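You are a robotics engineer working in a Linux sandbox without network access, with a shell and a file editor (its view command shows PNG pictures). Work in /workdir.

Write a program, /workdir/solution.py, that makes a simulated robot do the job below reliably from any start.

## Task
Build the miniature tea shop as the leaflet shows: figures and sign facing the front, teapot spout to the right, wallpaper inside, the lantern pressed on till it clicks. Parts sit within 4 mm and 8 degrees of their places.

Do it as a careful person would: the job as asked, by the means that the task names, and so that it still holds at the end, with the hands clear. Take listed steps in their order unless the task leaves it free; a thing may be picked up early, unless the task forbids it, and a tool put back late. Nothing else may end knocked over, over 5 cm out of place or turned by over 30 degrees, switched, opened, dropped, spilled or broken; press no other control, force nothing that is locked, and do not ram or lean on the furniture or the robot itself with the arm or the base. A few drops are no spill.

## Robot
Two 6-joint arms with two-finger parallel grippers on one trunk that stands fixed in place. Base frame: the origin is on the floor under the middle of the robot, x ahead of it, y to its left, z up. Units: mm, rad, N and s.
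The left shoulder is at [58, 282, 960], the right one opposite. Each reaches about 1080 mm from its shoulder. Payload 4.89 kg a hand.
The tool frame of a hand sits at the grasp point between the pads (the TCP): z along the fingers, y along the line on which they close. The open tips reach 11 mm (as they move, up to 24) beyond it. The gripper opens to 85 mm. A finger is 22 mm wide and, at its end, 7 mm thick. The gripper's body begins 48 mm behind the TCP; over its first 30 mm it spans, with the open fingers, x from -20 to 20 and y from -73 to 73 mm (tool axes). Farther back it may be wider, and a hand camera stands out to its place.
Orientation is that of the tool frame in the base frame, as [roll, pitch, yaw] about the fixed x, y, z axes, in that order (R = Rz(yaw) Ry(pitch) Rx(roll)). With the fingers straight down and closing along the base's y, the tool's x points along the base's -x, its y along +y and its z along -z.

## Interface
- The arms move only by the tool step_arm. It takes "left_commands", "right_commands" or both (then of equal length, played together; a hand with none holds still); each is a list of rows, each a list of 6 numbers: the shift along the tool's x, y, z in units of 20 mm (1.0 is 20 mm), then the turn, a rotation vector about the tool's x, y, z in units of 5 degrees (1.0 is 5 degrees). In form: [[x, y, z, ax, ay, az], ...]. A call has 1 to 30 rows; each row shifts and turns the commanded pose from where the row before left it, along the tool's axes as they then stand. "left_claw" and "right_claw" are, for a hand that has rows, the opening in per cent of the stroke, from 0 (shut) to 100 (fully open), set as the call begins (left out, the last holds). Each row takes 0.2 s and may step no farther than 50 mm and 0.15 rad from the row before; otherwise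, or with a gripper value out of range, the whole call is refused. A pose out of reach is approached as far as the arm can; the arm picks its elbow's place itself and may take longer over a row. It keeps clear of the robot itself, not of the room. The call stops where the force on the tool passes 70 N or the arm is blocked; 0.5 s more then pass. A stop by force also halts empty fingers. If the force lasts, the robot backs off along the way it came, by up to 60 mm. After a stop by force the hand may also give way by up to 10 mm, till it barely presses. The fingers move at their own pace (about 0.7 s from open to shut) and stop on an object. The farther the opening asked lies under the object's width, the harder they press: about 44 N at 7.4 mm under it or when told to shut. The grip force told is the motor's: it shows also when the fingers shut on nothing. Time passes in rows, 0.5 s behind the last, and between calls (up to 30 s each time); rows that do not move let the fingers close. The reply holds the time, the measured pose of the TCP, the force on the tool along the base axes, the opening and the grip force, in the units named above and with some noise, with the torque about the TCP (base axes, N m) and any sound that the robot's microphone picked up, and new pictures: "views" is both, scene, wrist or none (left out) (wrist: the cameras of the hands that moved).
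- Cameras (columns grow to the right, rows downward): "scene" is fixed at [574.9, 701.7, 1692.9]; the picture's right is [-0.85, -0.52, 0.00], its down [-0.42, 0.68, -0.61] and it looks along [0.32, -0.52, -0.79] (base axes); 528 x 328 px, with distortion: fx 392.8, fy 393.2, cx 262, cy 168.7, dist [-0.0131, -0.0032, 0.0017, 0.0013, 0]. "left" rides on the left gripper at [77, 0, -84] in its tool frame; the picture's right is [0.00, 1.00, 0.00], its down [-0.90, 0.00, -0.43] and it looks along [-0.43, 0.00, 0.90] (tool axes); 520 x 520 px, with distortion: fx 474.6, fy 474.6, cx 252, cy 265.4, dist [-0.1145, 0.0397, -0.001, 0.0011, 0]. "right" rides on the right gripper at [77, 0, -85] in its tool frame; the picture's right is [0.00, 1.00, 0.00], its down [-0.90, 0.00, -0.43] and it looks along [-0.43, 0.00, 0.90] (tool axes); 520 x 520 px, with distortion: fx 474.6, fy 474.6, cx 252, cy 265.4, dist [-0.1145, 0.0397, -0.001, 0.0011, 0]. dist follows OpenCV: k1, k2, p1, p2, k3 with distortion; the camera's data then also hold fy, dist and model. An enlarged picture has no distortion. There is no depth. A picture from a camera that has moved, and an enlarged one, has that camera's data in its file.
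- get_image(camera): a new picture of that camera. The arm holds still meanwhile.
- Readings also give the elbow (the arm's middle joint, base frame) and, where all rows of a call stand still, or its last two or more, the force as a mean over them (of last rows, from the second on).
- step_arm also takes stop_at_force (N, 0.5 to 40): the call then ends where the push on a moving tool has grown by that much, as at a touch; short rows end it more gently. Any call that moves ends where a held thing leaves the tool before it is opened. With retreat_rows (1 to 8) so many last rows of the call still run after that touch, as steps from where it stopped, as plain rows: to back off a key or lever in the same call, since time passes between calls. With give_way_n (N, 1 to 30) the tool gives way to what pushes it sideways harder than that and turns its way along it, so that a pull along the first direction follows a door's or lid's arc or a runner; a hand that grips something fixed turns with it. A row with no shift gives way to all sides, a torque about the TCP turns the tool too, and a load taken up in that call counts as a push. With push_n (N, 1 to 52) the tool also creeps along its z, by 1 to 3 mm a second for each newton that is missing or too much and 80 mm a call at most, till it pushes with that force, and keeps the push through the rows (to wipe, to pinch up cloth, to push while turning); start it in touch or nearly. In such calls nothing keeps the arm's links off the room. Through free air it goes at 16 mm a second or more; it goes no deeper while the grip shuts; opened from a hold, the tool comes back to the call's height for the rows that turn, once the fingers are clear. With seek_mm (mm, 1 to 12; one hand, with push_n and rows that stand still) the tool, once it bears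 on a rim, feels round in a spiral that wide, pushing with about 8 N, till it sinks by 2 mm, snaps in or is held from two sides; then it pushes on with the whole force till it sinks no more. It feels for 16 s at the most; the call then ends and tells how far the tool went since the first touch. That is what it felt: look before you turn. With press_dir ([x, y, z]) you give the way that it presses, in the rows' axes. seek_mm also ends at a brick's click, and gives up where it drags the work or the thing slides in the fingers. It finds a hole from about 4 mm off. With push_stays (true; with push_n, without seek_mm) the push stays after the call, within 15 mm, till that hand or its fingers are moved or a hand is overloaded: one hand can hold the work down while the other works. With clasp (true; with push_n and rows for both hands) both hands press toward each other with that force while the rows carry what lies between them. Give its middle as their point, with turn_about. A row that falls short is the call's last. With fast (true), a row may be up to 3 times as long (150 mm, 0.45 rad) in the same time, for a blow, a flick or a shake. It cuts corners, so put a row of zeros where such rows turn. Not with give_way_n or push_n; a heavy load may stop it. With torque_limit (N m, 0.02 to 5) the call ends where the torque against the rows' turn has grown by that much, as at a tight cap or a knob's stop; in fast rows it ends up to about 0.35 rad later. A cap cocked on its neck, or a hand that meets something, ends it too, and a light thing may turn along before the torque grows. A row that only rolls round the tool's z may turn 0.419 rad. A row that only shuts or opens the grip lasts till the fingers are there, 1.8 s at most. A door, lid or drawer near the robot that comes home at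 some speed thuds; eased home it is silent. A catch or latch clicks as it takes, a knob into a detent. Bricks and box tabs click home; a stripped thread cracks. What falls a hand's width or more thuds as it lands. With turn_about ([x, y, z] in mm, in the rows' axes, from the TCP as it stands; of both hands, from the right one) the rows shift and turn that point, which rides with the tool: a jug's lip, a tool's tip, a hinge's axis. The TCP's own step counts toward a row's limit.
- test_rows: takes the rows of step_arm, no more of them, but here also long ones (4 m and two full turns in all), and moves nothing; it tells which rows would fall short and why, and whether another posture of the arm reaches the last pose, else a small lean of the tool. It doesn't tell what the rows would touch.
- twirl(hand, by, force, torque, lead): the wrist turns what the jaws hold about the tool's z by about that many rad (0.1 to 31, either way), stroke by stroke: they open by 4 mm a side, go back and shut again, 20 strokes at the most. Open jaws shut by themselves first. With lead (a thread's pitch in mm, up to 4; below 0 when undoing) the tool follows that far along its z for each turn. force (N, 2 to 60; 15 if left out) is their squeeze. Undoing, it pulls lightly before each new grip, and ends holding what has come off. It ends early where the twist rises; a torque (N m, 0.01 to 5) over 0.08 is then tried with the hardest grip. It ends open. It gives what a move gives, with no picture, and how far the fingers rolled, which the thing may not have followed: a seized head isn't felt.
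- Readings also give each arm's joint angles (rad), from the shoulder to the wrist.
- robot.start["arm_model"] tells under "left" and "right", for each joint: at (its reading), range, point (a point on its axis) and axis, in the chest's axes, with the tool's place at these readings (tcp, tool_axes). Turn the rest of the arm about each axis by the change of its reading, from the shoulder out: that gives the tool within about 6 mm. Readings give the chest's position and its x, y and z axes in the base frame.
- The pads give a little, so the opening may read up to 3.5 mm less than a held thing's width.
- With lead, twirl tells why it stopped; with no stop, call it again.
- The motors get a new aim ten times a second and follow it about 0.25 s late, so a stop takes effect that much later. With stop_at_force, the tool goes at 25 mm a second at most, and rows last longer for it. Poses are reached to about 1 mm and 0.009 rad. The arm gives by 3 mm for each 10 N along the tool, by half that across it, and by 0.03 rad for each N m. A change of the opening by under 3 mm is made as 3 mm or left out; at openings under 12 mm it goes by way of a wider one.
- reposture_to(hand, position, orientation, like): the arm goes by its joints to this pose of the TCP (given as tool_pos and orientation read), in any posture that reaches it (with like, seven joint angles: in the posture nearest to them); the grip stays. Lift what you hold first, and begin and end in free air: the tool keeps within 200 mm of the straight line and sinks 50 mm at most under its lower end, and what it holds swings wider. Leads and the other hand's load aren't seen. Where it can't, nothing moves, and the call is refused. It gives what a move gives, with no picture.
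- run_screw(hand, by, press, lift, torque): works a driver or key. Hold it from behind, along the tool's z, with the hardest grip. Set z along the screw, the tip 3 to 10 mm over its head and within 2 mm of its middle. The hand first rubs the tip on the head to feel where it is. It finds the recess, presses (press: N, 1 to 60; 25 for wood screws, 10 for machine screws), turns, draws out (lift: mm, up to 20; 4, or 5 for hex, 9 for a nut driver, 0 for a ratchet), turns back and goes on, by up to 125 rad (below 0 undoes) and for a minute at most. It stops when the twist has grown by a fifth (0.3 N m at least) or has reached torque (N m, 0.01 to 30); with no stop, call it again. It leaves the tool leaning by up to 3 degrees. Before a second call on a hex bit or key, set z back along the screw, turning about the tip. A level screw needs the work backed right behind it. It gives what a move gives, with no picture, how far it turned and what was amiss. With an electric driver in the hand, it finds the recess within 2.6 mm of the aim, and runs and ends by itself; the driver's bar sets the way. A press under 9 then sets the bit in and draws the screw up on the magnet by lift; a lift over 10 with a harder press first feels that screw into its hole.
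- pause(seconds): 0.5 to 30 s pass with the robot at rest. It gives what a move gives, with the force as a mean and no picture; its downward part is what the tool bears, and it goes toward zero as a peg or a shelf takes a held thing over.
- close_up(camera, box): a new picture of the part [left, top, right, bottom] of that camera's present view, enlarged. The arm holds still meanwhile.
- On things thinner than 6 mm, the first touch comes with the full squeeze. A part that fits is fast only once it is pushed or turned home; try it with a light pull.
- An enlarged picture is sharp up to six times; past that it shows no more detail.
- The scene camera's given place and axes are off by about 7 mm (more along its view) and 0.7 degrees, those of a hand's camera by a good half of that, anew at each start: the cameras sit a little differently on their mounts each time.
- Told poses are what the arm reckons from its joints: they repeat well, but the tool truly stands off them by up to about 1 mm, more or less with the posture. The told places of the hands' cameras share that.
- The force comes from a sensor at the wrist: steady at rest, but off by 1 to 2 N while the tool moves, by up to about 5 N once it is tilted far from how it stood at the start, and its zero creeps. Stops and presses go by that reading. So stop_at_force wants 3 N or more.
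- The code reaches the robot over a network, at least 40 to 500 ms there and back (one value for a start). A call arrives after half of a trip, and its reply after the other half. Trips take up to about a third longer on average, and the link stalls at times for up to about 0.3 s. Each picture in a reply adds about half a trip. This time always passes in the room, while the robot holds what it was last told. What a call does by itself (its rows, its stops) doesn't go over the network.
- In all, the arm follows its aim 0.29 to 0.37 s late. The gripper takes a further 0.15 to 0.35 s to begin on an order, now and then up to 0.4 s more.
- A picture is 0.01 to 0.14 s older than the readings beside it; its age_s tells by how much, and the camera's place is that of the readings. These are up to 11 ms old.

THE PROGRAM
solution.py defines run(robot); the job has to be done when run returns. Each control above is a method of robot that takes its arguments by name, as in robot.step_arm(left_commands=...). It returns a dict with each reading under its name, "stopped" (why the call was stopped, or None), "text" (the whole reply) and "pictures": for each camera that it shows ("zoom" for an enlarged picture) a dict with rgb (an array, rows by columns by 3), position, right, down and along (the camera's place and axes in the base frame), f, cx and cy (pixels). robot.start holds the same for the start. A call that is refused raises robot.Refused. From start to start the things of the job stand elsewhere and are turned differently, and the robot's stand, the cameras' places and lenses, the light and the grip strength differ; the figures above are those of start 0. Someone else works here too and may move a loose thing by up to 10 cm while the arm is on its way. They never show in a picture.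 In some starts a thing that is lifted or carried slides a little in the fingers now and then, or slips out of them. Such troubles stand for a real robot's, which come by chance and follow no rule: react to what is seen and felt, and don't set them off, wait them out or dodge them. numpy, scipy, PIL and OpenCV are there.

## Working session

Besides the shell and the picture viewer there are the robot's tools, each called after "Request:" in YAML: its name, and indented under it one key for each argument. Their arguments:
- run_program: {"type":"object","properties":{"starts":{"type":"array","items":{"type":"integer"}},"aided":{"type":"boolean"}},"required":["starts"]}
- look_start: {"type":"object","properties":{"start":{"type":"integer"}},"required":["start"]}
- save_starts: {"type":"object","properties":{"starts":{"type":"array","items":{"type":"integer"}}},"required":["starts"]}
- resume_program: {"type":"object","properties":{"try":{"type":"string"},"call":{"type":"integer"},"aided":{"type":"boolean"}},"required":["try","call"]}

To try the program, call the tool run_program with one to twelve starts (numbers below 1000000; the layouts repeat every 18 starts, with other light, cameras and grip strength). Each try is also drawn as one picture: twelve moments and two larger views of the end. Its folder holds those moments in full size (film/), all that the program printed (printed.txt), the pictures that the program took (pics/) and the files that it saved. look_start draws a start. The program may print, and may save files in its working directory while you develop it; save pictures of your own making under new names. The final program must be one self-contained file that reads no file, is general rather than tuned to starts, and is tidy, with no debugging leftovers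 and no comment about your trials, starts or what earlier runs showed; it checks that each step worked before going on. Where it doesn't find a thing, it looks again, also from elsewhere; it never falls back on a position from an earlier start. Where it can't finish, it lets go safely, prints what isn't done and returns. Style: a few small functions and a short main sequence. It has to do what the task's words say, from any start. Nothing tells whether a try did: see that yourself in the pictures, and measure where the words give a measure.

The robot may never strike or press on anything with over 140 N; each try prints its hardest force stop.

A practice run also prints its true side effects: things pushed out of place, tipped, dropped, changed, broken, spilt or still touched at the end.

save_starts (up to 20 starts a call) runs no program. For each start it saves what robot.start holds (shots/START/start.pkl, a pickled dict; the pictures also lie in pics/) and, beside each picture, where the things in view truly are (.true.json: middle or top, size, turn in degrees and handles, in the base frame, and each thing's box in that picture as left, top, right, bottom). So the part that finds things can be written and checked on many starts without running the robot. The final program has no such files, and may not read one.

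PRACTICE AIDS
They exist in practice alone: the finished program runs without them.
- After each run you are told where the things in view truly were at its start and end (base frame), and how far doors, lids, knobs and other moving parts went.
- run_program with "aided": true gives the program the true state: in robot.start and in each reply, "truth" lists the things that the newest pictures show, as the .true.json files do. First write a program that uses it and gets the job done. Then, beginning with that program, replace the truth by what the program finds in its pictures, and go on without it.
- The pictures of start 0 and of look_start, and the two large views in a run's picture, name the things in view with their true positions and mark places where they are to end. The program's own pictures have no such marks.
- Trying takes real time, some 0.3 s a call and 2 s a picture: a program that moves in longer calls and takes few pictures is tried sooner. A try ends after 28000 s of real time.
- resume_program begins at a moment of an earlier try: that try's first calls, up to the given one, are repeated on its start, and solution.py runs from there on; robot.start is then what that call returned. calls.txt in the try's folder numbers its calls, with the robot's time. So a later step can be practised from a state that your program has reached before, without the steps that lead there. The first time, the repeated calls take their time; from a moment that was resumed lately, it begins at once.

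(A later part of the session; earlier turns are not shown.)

```bash
cd /workdir; wc -l src/*.py; ls; ls dev; ls runs 2>/dev/null | tail
```

```text
   78 src/00_head.py
  213 src/10_models.py
  188 src/20_vision.py
  120 src/25_search.py
  115 src/30_arm.py
  218 src/40_plan.py
  547 src/50_shop.py
 1479 total
__pycache__
dev
pics
runs
shots
solution.py
src
src_c2
src_c3
start0
tmp
build.sh
debug.py
dry.py
e1.py
ed.py
geo.py
lay.py
leaf.py
lg.sh
lib0.py
lib1.py
mont.py
show.py
side.py
sum.py
t.py
t1.py
t10.py
t11.py
t12.py
t13.py
t14.py
t15.py
t16.py
t17.py
t2.py
t3.py
t4.py
t5.py
t6.py
t7.py
t8.py
t9.py
trace.py
015_start31
016_start31
017_start37
018_start38
018_start41
018_start50
019_start54
019_start56
019_start57
019_start64
```

```bash
cd /workdir; cat src/00_head.py src/10_models.py src/20_vision.py
```

```text
"""Builds the miniature tea shop in the leaflet's order.

Every thing is a small model of coloured convex pieces, fitted to the edges in the hand cameras' pictures.
A planner picks the hand and the grip for each part from the arms' reach and the room around the fingers.
Units are mm and degrees; a place is a 4 x 4 matrix; a thing's front is its -y side.
"""
from contextlib import suppress
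from dataclasses import dataclass
from functools import lru_cache
from itertools import permutations, product

import cv2
import numpy as np
from scipy.ndimage import gaussian_filter1d
from scipy.optimize import least_squares
from scipy.spatial import ConvexHull
from scipy.spatial.transform import Rotation

TABLE = 740.0


class Trouble(Exception):
    """A step did not work."""


class Blocked(Trouble):
    """An arm stopped short without touching anything, as it does when the other arm is in its way."""


# ---------------------------------------------------------------- geometry

def place(x=0.0, y=0.0, z=0.0, yaw=0.0, pitch=0.0, roll=0.0):
    (ca, cb, cc), (sa, sb, sc) = (f(np.radians([yaw, pitch, roll])) for f in (np.cos, np.sin))
    return np.array([[ca * cb, ca * sb * sc - sa * cc, ca * sb * cc + sa * sc, x],
                     [sa * cb, sa * sb * sc + ca * cc, sa * sb * cc - ca * sc, y],
                     [-sb, cb * sc, cb * cc, z], [0, 0, 0, 1]])


def twist(six):
    """The place given by a shift and a rotation vector."""
    matrix = np.eye(4)
    matrix[:3, :3] = Rotation.from_rotvec(six[3:], degrees=True).as_matrix()
    matrix[:3, 3] = six[:3]
    return matrix


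def untwist(matrix):
    return np.r_[matrix[:3, 3], Rotation.from_matrix(matrix[:3, :3]).as_rotvec(degrees=True)]


def inv(matrix):
    return np.linalg.inv(matrix)


def apply(matrix, points):
    return np.asarray(points) @ matrix[:3, :3].T + matrix[:3, 3]


def raised(matrix, height):
    return place(z=height) @ matrix


def yaw_of(matrix):
    return np.degrees(np.arctan2(matrix[1, 0], matrix[0, 0]))


def upright(matrix, z):
    return place(*matrix[:2, 3], z, yaw_of(matrix))


def lean_of(matrix):
    return np.degrees(np.arccos(np.clip(matrix[2, 2], -1, 1)))


def wrap(angle, period=360):
    return (angle + period / 2) % period - period / 2


# ---------------------------------------------------------------- models of the things

COLOURS = dict(  # as they show where the table shows as given
    table=(110, 92, 78), white=(235, 234, 224), grey=(208, 204, 186), dim=(105, 98, 88), wood=(182, 153, 120),
    oak=(160, 130, 98), peg=(130, 97, 66), dark=(62, 48, 36), red=(160, 58, 56), maroon=(92, 35, 31),
    clay=(174, 103, 69), rust=(105, 64, 44), green=(78, 125, 76), leaf=(62, 99, 55), purple=(107, 81, 129),
    orange=(184, 108, 47), teal=(78, 138, 137), sky=(116, 160, 177), blue=(72, 94, 101), shelf=(42, 58, 61),
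    yellow=(190, 165, 60), gold=(115, 82, 32), black=(50, 48, 47), pink=(140, 108, 112), cream=(214, 203, 178),
    beige=(135, 128, 108), cocoa=(80, 58, 48), mint=(130, 152, 125), panel=(90, 70, 48))


@dataclass
class Piece:
    """A convex body, or with a normal a flat patch on the body listed before it; vague if only its colour counts."""
    colour: str
    points: np.ndarray
    normal: tuple = None
    vague: bool = False


def ring(radius, z, x=0.0, y=0.0, count=32):
    angles = np.arange(count) * 2 * np.pi / count
    return np.c_[x + radius * np.cos(angles), y + radius * np.sin(angles), np.full(count, z)]


def lathe(colour, *profile, x=0.0, y=0.0, top=None):
    """A turned body from (radius, height) pairs; top is the colour of its level top, if that shows."""
    body = [Piece(colour, np.vstack([ring(r, z, x, y) for r, z in profile]))]
    return body + ([Piece(top, ring(*profile[-1], x, y), (0, 0, 1))] if top else [])


def ball(colour, x, y, z, *radii):
    """A ball with one radius, or with one along each axis."""
    count = 32 if radii[0] > 10 else 12
    unit = np.vstack([ring(np.cos(a), np.sin(a), count=count) for a in np.radians(np.arange(-82.5, 90, 15))])
    return [Piece(colour, unit * radii + (x, y, z))]


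def patch(colour, xs, ys, zs, normal, vague=False):
    return [Piece(colour, np.array(list(product(xs, ys, zs)), float), normal, vague)]


def block(colour, xs, ys, zs, top=None):
    return patch(colour, xs, ys, zs, None) + (patch(top, xs, ys, zs[1:], (0, 0, 1)) if top else [])


def rod(colour, start, end, radius):
    return [Piece(colour, np.vstack([ball(colour, *p, radius)[0].points[::3] for p in (start, end)]))]


def peg(x, y, z, top, colour='peg'):
    return lathe(colour, (4, z), (4, top - 2.2), (2.5, top), x=x, y=y)


def tab(colour, x, y, half, z, top, bevel=1.5):
    return [Piece(colour, np.array([(x + i * (half - cut), y + j * (4 - cut), h) for i in (-1, 1) for j in (-1, 1)
                                    for cut, h in ((0, z), (0, top - 2.2), (bevel, top))]))]


def figure(colour):
    pieces = lathe(colour, (13, 0), (14.6, 5), (15.3, 9), (12.5, 18), (9, 25)) + ball('beige', 0, -13, 13.5, 7, 4, 9)
    for side in (-1, 1):
        pieces += rod(colour, (side * 11.3, -2.3, 20), (side * 15.5, -5, 12.4), 3.4)
    return pieces


def round_head(colour):
    return (ball(colour, 0, 0, 38.4, 18.2, 18.2, 16.3) + ball('white', 0, -17.6, 34.8, 3.8, 1.5, 1.5)
            + ball('black', 0, -19.4, 36, 1.5) + ball('black', -7.3, -16.8, 42, 1.8))


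def wall(paper, half):
    front = (0, -1, 0)
    return (block('beige', (-half, half), (-4, 4), (0, 126), 'cream')
            + patch('panel', (1 - half, half - 1), (-4,), (15, 49.5), front)
            + patch(paper, (1 - half, half - 1), (-4,), (49.5, 125.5), front))


def floor_pieces():
    up = (0, 0, 1)
    pieces = block('dark', (-140, 140), (-95, 95), (-22, 0), 'wood')
    pieces += patch('white', (-118, 118), (-90, 74), (0,), up)
    xs, ys = np.linspace(-118, 118, 13), np.linspace(74, -90, 9)
    for i, j in product(range(12), range(8)):
        if (i + j) % 2 == 0:
            pieces += patch('grey', xs[i:i + 2], ys[j:j + 2], (0,), up)
    pieces += patch('dark', (-130.3, 130.3), (77.7, 86.3), (0,), up)
    for side in (-1, 1):
        pieces += patch('dark', (side * 121.7, side * 130.3), (7.7, 76.3), (0,), up)
    for x, y in ((-108, -60), (-62, -60), (-16, -60), (52, -64), (112, -64), (0, 52), (80, 54)):
        pieces += peg(x, y, 0, 9)
    return pieces + tab('peg', -78, 55, 12, 0, 9) + tab('peg', 0, 6, 20, 0, 9)


def awning_pieces():
    up = (0, 0, 1)
    pieces = block('maroon', (-138, 138), (-26, 26), (0, 10), 'red')
    for side in (-1, 1):
        for x in (38, 66, 94):
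            pieces += patch('white', (side * x, side * (x + 14)), (-26.4, 26.4), (10.3,), up)
            for y in (-1, 1):
                pieces += patch('dim', (side * x, side * (x + 14)), (y * 26.4,), (0, 10.3), (0, y, 0))
        pieces += patch('dark', (side * 121, side * 131), (-11, 11), (10,), up)
    return pieces + patch('dark', (-30.4, 30.4), (-2.8, 2.8), (10,), up)


def dresser_pieces():
    pieces = block('blue', (-26, 26), (-12, 12), (0, 73), 'sky')
    for zs, cups in (((50, 70), ('gold', 'pink')), ((26, 48), ('rust', 'maroon'))):
        pieces += patch('shelf', (-23.5, 23.5), (-12,), zs, (0, -1, 0))
        for colour, xs in zip(cups, ((-18, -9), (9, 18))):
            pieces += patch(colour, xs, (-12,), (zs[1] - 13, zs[1]), (0, -1, 0), vague=True)
    return pieces


def counter_pieces():
    pieces = block('pink', (-55, 55), (-14, 14), (0, 28)) + block('panel', (-58, 58), (-16, 16), (28, 31), 'wood')
    return pieces + peg(-38, 0, 31, 40) + peg(38, 0, 31, 40)


def frog_pieces():
    pieces = figure('green') + ball('green', 0, 0, 37.2, 18.9, 16.7, 11.1)
    for side in (-1, 1):
        pieces += (ball('green', side * 9.9, -4, 50.5, 6.2) + ball('white', side * 9.5, -9.4, 51.3, 3.8)
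                   + ball('black', side * 9.5, -11.9, 51.8, 1.6) + ball('green', side * 10.3, -9.8, 2.5, 6, 5.8, 1.5))
    return pieces


MODELS = {
    'floor': floor_pieces(),
    'rack': (block('dark', (-140, 140), (-80, 80), (-22, 0), 'oak')
             + patch('dark', (-130.5, 130.5), (55.5, 64.5), (0,), (0, 0, 1))),
    'urn': lathe('gold', (15, 0), (15, 40), (11, 46), (2.5, 48)) + lathe('gold', (2.5, 48), (4, 54)),
    'cat': (figure('orange') + round_head('orange') + rod('teal', (4, -12.5, 22), (6.9, -16, 11), 2.4)
            + lathe('orange', (7.4, 48), (0.7, 60.6), x=-10.2) + lathe('orange', (7.4, 48), (0.7, 60.6), x=10.2)),
    'dresser': dresser_pieces(),
    'counter': counter_pieces(),
    'cake': (lathe('cocoa', (13, 0), (13, 7.5)) + lathe('beige', (13.1, 7.5), (13.1, 9)) +
             lathe('cocoa', (13, 9), (13, 17)) + lathe('beige', (13, 17), (13, 18.3), top='cream')
             + ball('red', 0, 0, 21, 3.4)),
    'teapot': (lathe('teal', (10.5, 0), (12, 11), (10.7, 17), (6, 21), (2, 22)) + lathe('teal', (2, 22), (3, 26))
               + rod('teal', (-11, 0, 16), (-17.3, 0, 15.5), 1.4) + rod('teal', (-17.5, 0, 15), (-17.5, 0, 7), 1.4)
               + rod('teal', (-11, 0, 6), (-17.3, 0, 6.5), 1.4)
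               + rod('teal', (11, 0, 8), (15.5, 0, 12.5), 1.7) + rod('teal', (15.5, 0, 12.5), (18, 0, 19.5), 1.7)),
    'stool': lathe('maroon', (13, 0), (13, 16.5), (12, 18), top='red') + peg(0, 0, 18, 27),
    'table': (lathe('dim', (14, 0), (14, 10), (6, 14)) + lathe('dim', (6, 14), (5, 28))
              + lathe('dim', (22, 28), (22, 36), top='white')),
    'rabbit': (figure('purple') + round_head('purple') + ball('black', 7.3, -16.8, 42, 1.8)
               + ball('purple', -7.2, 0, 60.2, 4.5, 4.5, 10.6) + ball('cocoa', 7.2, 0, 60.2, 4.5, 4.5, 10.6)),
    'frog': frog_pieces(),
    'lamp post': (lathe('black', (14, 0), (14, 10), (6, 15)) + lathe('black', (6, 15), (5.3, 63))
                  + lathe('black', (5.3, 63), (8.3, 66)) + peg(0, 0, 66, 75, 'black')),
    'plant pot': (lathe('rust', (12, 0), (14.3, 18)) + lathe('rust', (16, 18), (16, 22), top='clay')
                  + peg(0, 0, 22, 41, 'rust')),
    'lantern': (lathe('yellow', (9, 0), (13, 5), (14, 11), (12.7, 19), (8, 25))
                + lathe('black', (8, 25), (8, 28))),
    'bush': lathe('leaf', (14, 0), (17, 5), (17, 9), (16, 20), (9.5, 34), (3, 44)),
    'long wall': wall('mint', 130) + patch('black', (-21, 21), (-4,), (82, 113), (0, -1, 0)),
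    'short wall': (wall('pink', 34) + [Piece('cocoa', ring(20, 0)[:, [0, 2, 1]] + (0, -4, 87.5), (0, -1, 0)),
                                       Piece('sky', ring(17, 0)[:, [0, 2, 1]] + (0, -4, 87.5), (0, -1, 0))]
                   + tab('cream', 0, 0, 10, 126, 136, 2.2)),
    'awning': awning_pieces(),
    'sign': (block('cocoa', (-30, 30), (-2.5, 2.5), (0, 12))
             + block('cocoa', (-45, 45), (-2.5, 2.5), (12, 44), 'rust')
             + patch('teal', (-42.3, -17), (-2.5,), (14, 42.3), (0, -1, 0))
             + patch('dim', (-17, 42.3), (-2.5,), (14, 42.3), (0, -1, 0))),
}

RACK_SLOT = 12.0  # how deep the walls and the sign stand in the rack
RACKED = [('long wall', 0, 60), ('short wall', -70, 0), ('short wall', 70, 0), ('sign', 0, -60)]
SUNK = {kind: [Piece(p.colour, np.maximum(p.points, (-np.inf, -np.inf, RACK_SLOT)), p.normal) for p in MODELS[kind]]
        for kind, _, _ in RACKED}
MODELS['full rack'] = MODELS['rack'] + [Piece(p.colour, p.points + (x, y, -RACK_SLOT), p.normal)
                                        for kind, x, y in RACKED for p in SUNK[kind]]
FOOT = {'floor': -22, 'rack': -22, 'full rack': -22}  # where the origin is not at the foot
SYMMETRY = {kind: 0 for kind in MODELS}  # the least turn that leaves a thing as it was
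SYMMETRY.update({kind: 360 for kind in ('floor', 'rack', 'full rack', 'cat', 'dresser', 'teapot', 'rabbit', 'frog',
                                        'long wall', 'short wall', 'sign')}, counter=180, awning=180)
TOPS = {  # what shows from above: colours, height, and radius or half length and half width
    'floor': (('white', 'grey', 'wood'), 22, 140, 95), 'rack': (('oak',), 22, 140, 80),
    'full rack': (('cream',), 136, 130, 4), 'long wall': (('cream',), 136, 130, 4),
    'short wall': (('cream',), 136, 34, 4), 'sign': (('rust',), 54, 45, 3),
    'awning': (('red', 'white'), 10, 138, 26), 'counter': (('wood',), 31, 58, 16), 'dresser': (('sky',), 73, 26, 12),
    'urn': (('gold', 'yellow'), 30, 16), 'cat': (('orange',), 36, 18), 'cake': (('cream',), 18, 13),
    'teapot': (('teal',), 12, 12), 'stool': (('red', 'maroon'), 16, 13), 'table': (('white',), 36, 22),
    'rabbit': (('purple',), 36, 18), 'frog': (('green',), 34, 18), 'lamp post': (('black',), 10, 14),
    'plant pot': (('clay',), 22, 16), 'lantern': (('yellow', 'black'), 14, 14), 'bush': (('leaf',), 15, 17)}


@dataclass(eq=False)
class Thing:
    """local is its place in the room, or on the base that it stands in; None while that is not known."""
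    kind: str
    local: np.ndarray = None
    base: 'Thing' = None

    @property
    def known(self):
        return self.local is not None and (not self.base or self.base.known)

    @property
    def at(self):
        return self.base.at @ self.local if self.base else self.local

    @at.setter
    def at(self, at):
        self.local = inv(self.base.at) @ at if self.base else at

    @property
    def pieces(self):
        return SUNK[self.kind] if self.base and self.kind in SUNK else MODELS[self.kind]


# ---------------------------------------------------------------- vision

SIDE = 580  # of a straightened picture, px
AREA, CELL = ((560, 1180), (-700, 760)), 3.0  # the part of the table that is searched, and the search grid
CONVINCING, PLAUSIBLE = 0.25, 0.14  # the least merit of a fit that finds a thing, and of one that confirms it


def tone(rgb):
    """Two hues and the brightness, as logarithms, so that light and colour cast only add to them."""
    logs = np.log(np.asarray(rgb, np.float32) + 8)
    return logs @ np.float32([[1, 0, 0.13], [-1, -1, 0.13], [0, 1, 0.13]])


TONES = {name: tone(rgb) for name, rgb in COLOURS.items()}


def tip_reach(opening):
    """How far the finger tips stand beyond the TCP."""
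    return np.sqrt(57 ** 2 - (opening / 2 - 5) ** 2) - 32.5


def finger_pieces(opening):
    half, tip = opening / 2, tip_reach(opening)
    pieces = []
    for side in (-1, 1):
        pieces += block('black', (-11, 11), (side * half, side * (half + 7.5)), (tip - 60, tip))
        pieces += block('black', (-8, 8), (side * half, side * (half + 14)), (tip - 60, tip - 5))
        pieces += block('black', (-15, 15), (side * half, side * (half + 33)), (tip - 60, tip - 40))
    return pieces


class Eye:
    """What is learnt about a hand's camera: how it sits on its mount, and its colour cast."""

    def __init__(self):
        self.mount, self.cast = np.eye(4), np.zeros(3, np.float32)


class View:
    """A hand camera's picture without its distortion, with the places of the camera and the fingers."""

    def __init__(self, picture, eye, tool, opening):
        self.f = picture['f']
        lens = np.array([[self.f, 0, picture['cx']], [0, picture['fy'], picture['cy']], [0, 0, 1]])
        ideal = np.array([[self.f, 0, SIDE / 2], [0, self.f, SIDE / 2], [0, 0, 1]])
        u, v = cv2.initUndistortRectifyMap(lens, np.array(picture['dist'], float), None, ideal, (SIDE, SIDE),
                                           cv2.CV_32FC1)
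        height, width = picture['rgb'].shape[:2]
        self.rgb = cv2.remap(picture['rgb'].astype(np.float32), u, v, cv2.INTER_LINEAR)
        self.shown = (u > 1) & (v > 1) & (u < width - 2) & (v < height - 2)
        self.raw_tones = tone(cv2.GaussianBlur(self.rgb, (0, 0), 0.8))
        self.told = np.eye(4)
        self.told[:3] = np.c_[picture['right'], picture['down'], picture['along'], picture['position']]
        self.eye, self.tool, self.fingers = eye, tool, finger_pieces(opening)

    @property
    def camera(self):
        return self.told @ self.eye.mount

    def project(self, points, camera=None):
        camera = self.camera if camera is None else camera
        local = (np.asarray(points) - camera[:3, 3]) @ camera[:3, :3]
        return local[..., :2] / np.maximum(local[..., 2:], 1e-3) * self.f + SIDE / 2, local[..., 2]


def outlines(view, pieces, at, layer=0):
    """For each piece in view: its rank in painting, its outline in the picture and in space, and its tone."""
    camera = view.camera
    eye, result, rank, top = camera[:3, 3], [], (layer, 0), np.inf
    for piece in pieces:
        points = apply(at, piece.points)
        if piece.normal is None:
            distances = np.linalg.norm(points - eye, axis=1)
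            own = (layer, -(distances.max() if len(points) == 8 else distances.mean()))  # boxes bear other pieces
            rank, top = max(own, rank) if points[:, 2].min() > top - 2 else own, points[:, 2].max()
        elif at[:3, :3] @ piece.normal @ (eye - points[0]) <= 0:
            continue
        pixels, depth = view.project(points, camera)
        if depth.min() > 10 and (pixels.max(0) > 0).all() and (pixels.min(0) < SIDE).all():
            hull = cv2.convexHull(pixels.astype(np.float32), returnPoints=False)[:, 0]
            result.append((rank, pixels[hull], points[hull], depth[hull], TONES[piece.colour]))
    return result


def scenery(view, things, behind=False):
    """Outlines of the fingers and of the things; behind tells that the fingers hide nothing that is sought."""
    result = outlines(view, view.fingers, view.tool, -1 if behind else 1)
    for thing in things:
        result += outlines(view, thing.pieces, thing.at)
    return result


def paint(shapes):
    """A picture that holds the number of the foremost shape, or -1 for the table; and the tones by number."""
    labels = np.full((SIDE, SIDE), -1, np.int32)
    for i in sorted(range(len(shapes)), key=lambda i: shapes[i][0]):
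        cv2.fillConvexPoly(labels, np.round(np.clip(shapes[i][1], -2e4, 2e4) * 16).astype(np.int32), i, shift=4)
    return labels, np.array([shape[4] for shape in shapes] + [TONES['table']])


def edge_marks(view, own, others):
    """Points on the visible edges of the own shapes, the edges' normals and the steps in tone across them."""
    labels, tones = paint(own + others)
    labels[~view.shown] = -2
    ends = [np.vstack([np.roll(np.c_[s[1], s[2], s[3], np.full(len(s[3]), i)], shift, 0) for i, s in enumerate(own)])
            for shift in (0, -1)]
    along = ends[1][:, :2] - ends[0][:, :2]
    length = np.linalg.norm(along, axis=1) + 1e-9
    run = np.cumsum(length)
    spots = np.arange(1, run[-1], max(2.5, run[-1] / 2500))
    edge = np.searchsorted(run, spots)
    a, b, part = ends[0][edge], ends[1][edge], ((run[edge] - spots) / length[edge])[:, None]
    pixels = a[:, :2] * part + b[:, :2] * (1 - part)
    near = part / a[:, 5:6] / (part / a[:, 5:6] + (1 - part) / b[:, 5:6])
    points = a[:, 2:5] * near + b[:, 2:5] * (1 - near)
    normals = along[edge, ::-1] * (1, -1) / length[edge, None]
    inner, outer = (labels[tuple(np.clip(np.round(pixels + k * normals), 0, SIDE - 1).astype(int).T[::-1])]
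                    for k in (-1.2, 2))
    steps = tones[inner] - tones[outer]
    keep = ((inner == a[:, 6]) & (outer > -2) & (np.linalg.norm(steps, axis=1) > 0.05)
            & (np.abs(pixels - SIDE / 2) < SIDE / 2 - 3).all(1))
    return points[keep], pixels[keep], normals[keep], steps[keep]


def edge_offsets(view, pixels, normals, steps, reach):
    """How far along each normal the picture has an edge of the expected kind; nan where it has none."""
    offsets = np.arange(-reach - 3, reach + 4)
    lines = pixels[:, None] + offsets[:, None] * normals[:, None]
    across = (normals[:, ::-1] * (1, -1))[:, None]
    rgb = sum(cv2.remap(view.rgb, (lines + k * across).astype(np.float32), None, cv2.INTER_LINEAR)
              for k in (-1, 0, 1)) / 3
    slope = np.linalg.norm(gaussian_filter1d(rgb, 0.9, axis=1, order=1, mode='nearest'), axis=2)
    tones = tone(rgb)
    seen = tones[:, 1:-5] - tones[:, 5:-1]
    size = np.linalg.norm(steps, axis=1)[:, None]
    agreement = np.einsum('nkc,nc->nk', seen, steps) / size
    likeness = agreement / (np.linalg.norm(seen, axis=2) + 1e-6)
    before, here, after = slope[:, 2:-4], slope[:, 3:-3], slope[:, 4:-2]
    good = (here >= before) & (here > after) & (here > 1.2) & (likeness > 0.5) & (agreement > 0.2 * size)
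    merit = good * np.minimum(agreement / size, 1) * likeness * np.exp(-0.7 * (offsets[3:-3] / reach) ** 2)
    best = (np.arange(len(pixels)), merit.argmax(1))
    fine = 0.5 * (before - after)[best] / np.minimum((before - 2 * here + after)[best], -1e-6)
    return np.where(merit[best] > 0, offsets[3:-3][best[1]] + fine, np.nan)


def match_edges(view, pieces, at, others, reach):
    """Model points, normals and the picture's edge points that belong to them; and how many were sought."""
    own = outlines(view, [piece for piece in pieces if not piece.vague], at)
    marks = edge_marks(view, own, others) if own else [[]]
    if not len(marks[0]):
        return np.zeros((0, 3)), np.zeros((0, 2)), np.zeros((0, 2)), 0
    points, pixels, normals, steps = marks
    offsets = edge_offsets(view, pixels, normals, steps, reach)
    hit = ~np.isnan(offsets)
    return apply(inv(at), points[hit]), normals[hit], (pixels + offsets[:, None] * normals)[hit], len(hit)


def misses(view, matches, at, camera=None):
    points, normals, found, _ = matches
    return ((view.project(apply(at, points), camera)[0] - found) * normals).sum(1)


def fit(sights, pieces, at, freedom, pivot=None):
    """Moves a model onto the edges in the sights, pairs of a view and the other outlines in it.

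    freedom tells how far it is likely to be off along and about the axes of pivot.
    Returns the place, the share of the model's edges that were found, and their number.
    """
    pivot, freedom = at if pivot is None else pivot, np.asarray(freedom, float)
    rest, change = inv(pivot) @ at, np.zeros(6)
    for reach in (11, 6, 3, 2):
        matches = [match_edges(view, pieces, pivot @ twist(change) @ rest, others, reach) for view, others in sights]

        def errors(six):
            moved = pivot @ twist(six) @ rest
            return np.concatenate([misses(view, m, moved) for (view, _), m in zip(sights, matches)])

        error = errors(change)
        slopes = np.array([(errors(change + 0.01 * unit) - error) / 0.01 for unit in np.eye(6)]).T * freedom
        scaled, start = np.zeros(6), change / np.maximum(freedom, 1e-9)
        for width in np.array([1, 0.6, 0.4, 0.3, 0.25, 0.25]) * reach:
            weights = 0.25 / (width ** 2 + (error + slopes @ scaled) ** 2) ** 2 * width ** 2
            scaled = -np.linalg.solve(slopes.T * weights @ slopes + np.eye(6), slopes.T * weights @ error + start)
        change = change + scaled * freedom
    found = int((np.abs(errors(change)) < 1.2).sum())
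    return pivot @ twist(change) @ rest, found / max(sum(m[3] for m in matches), 1), found
```

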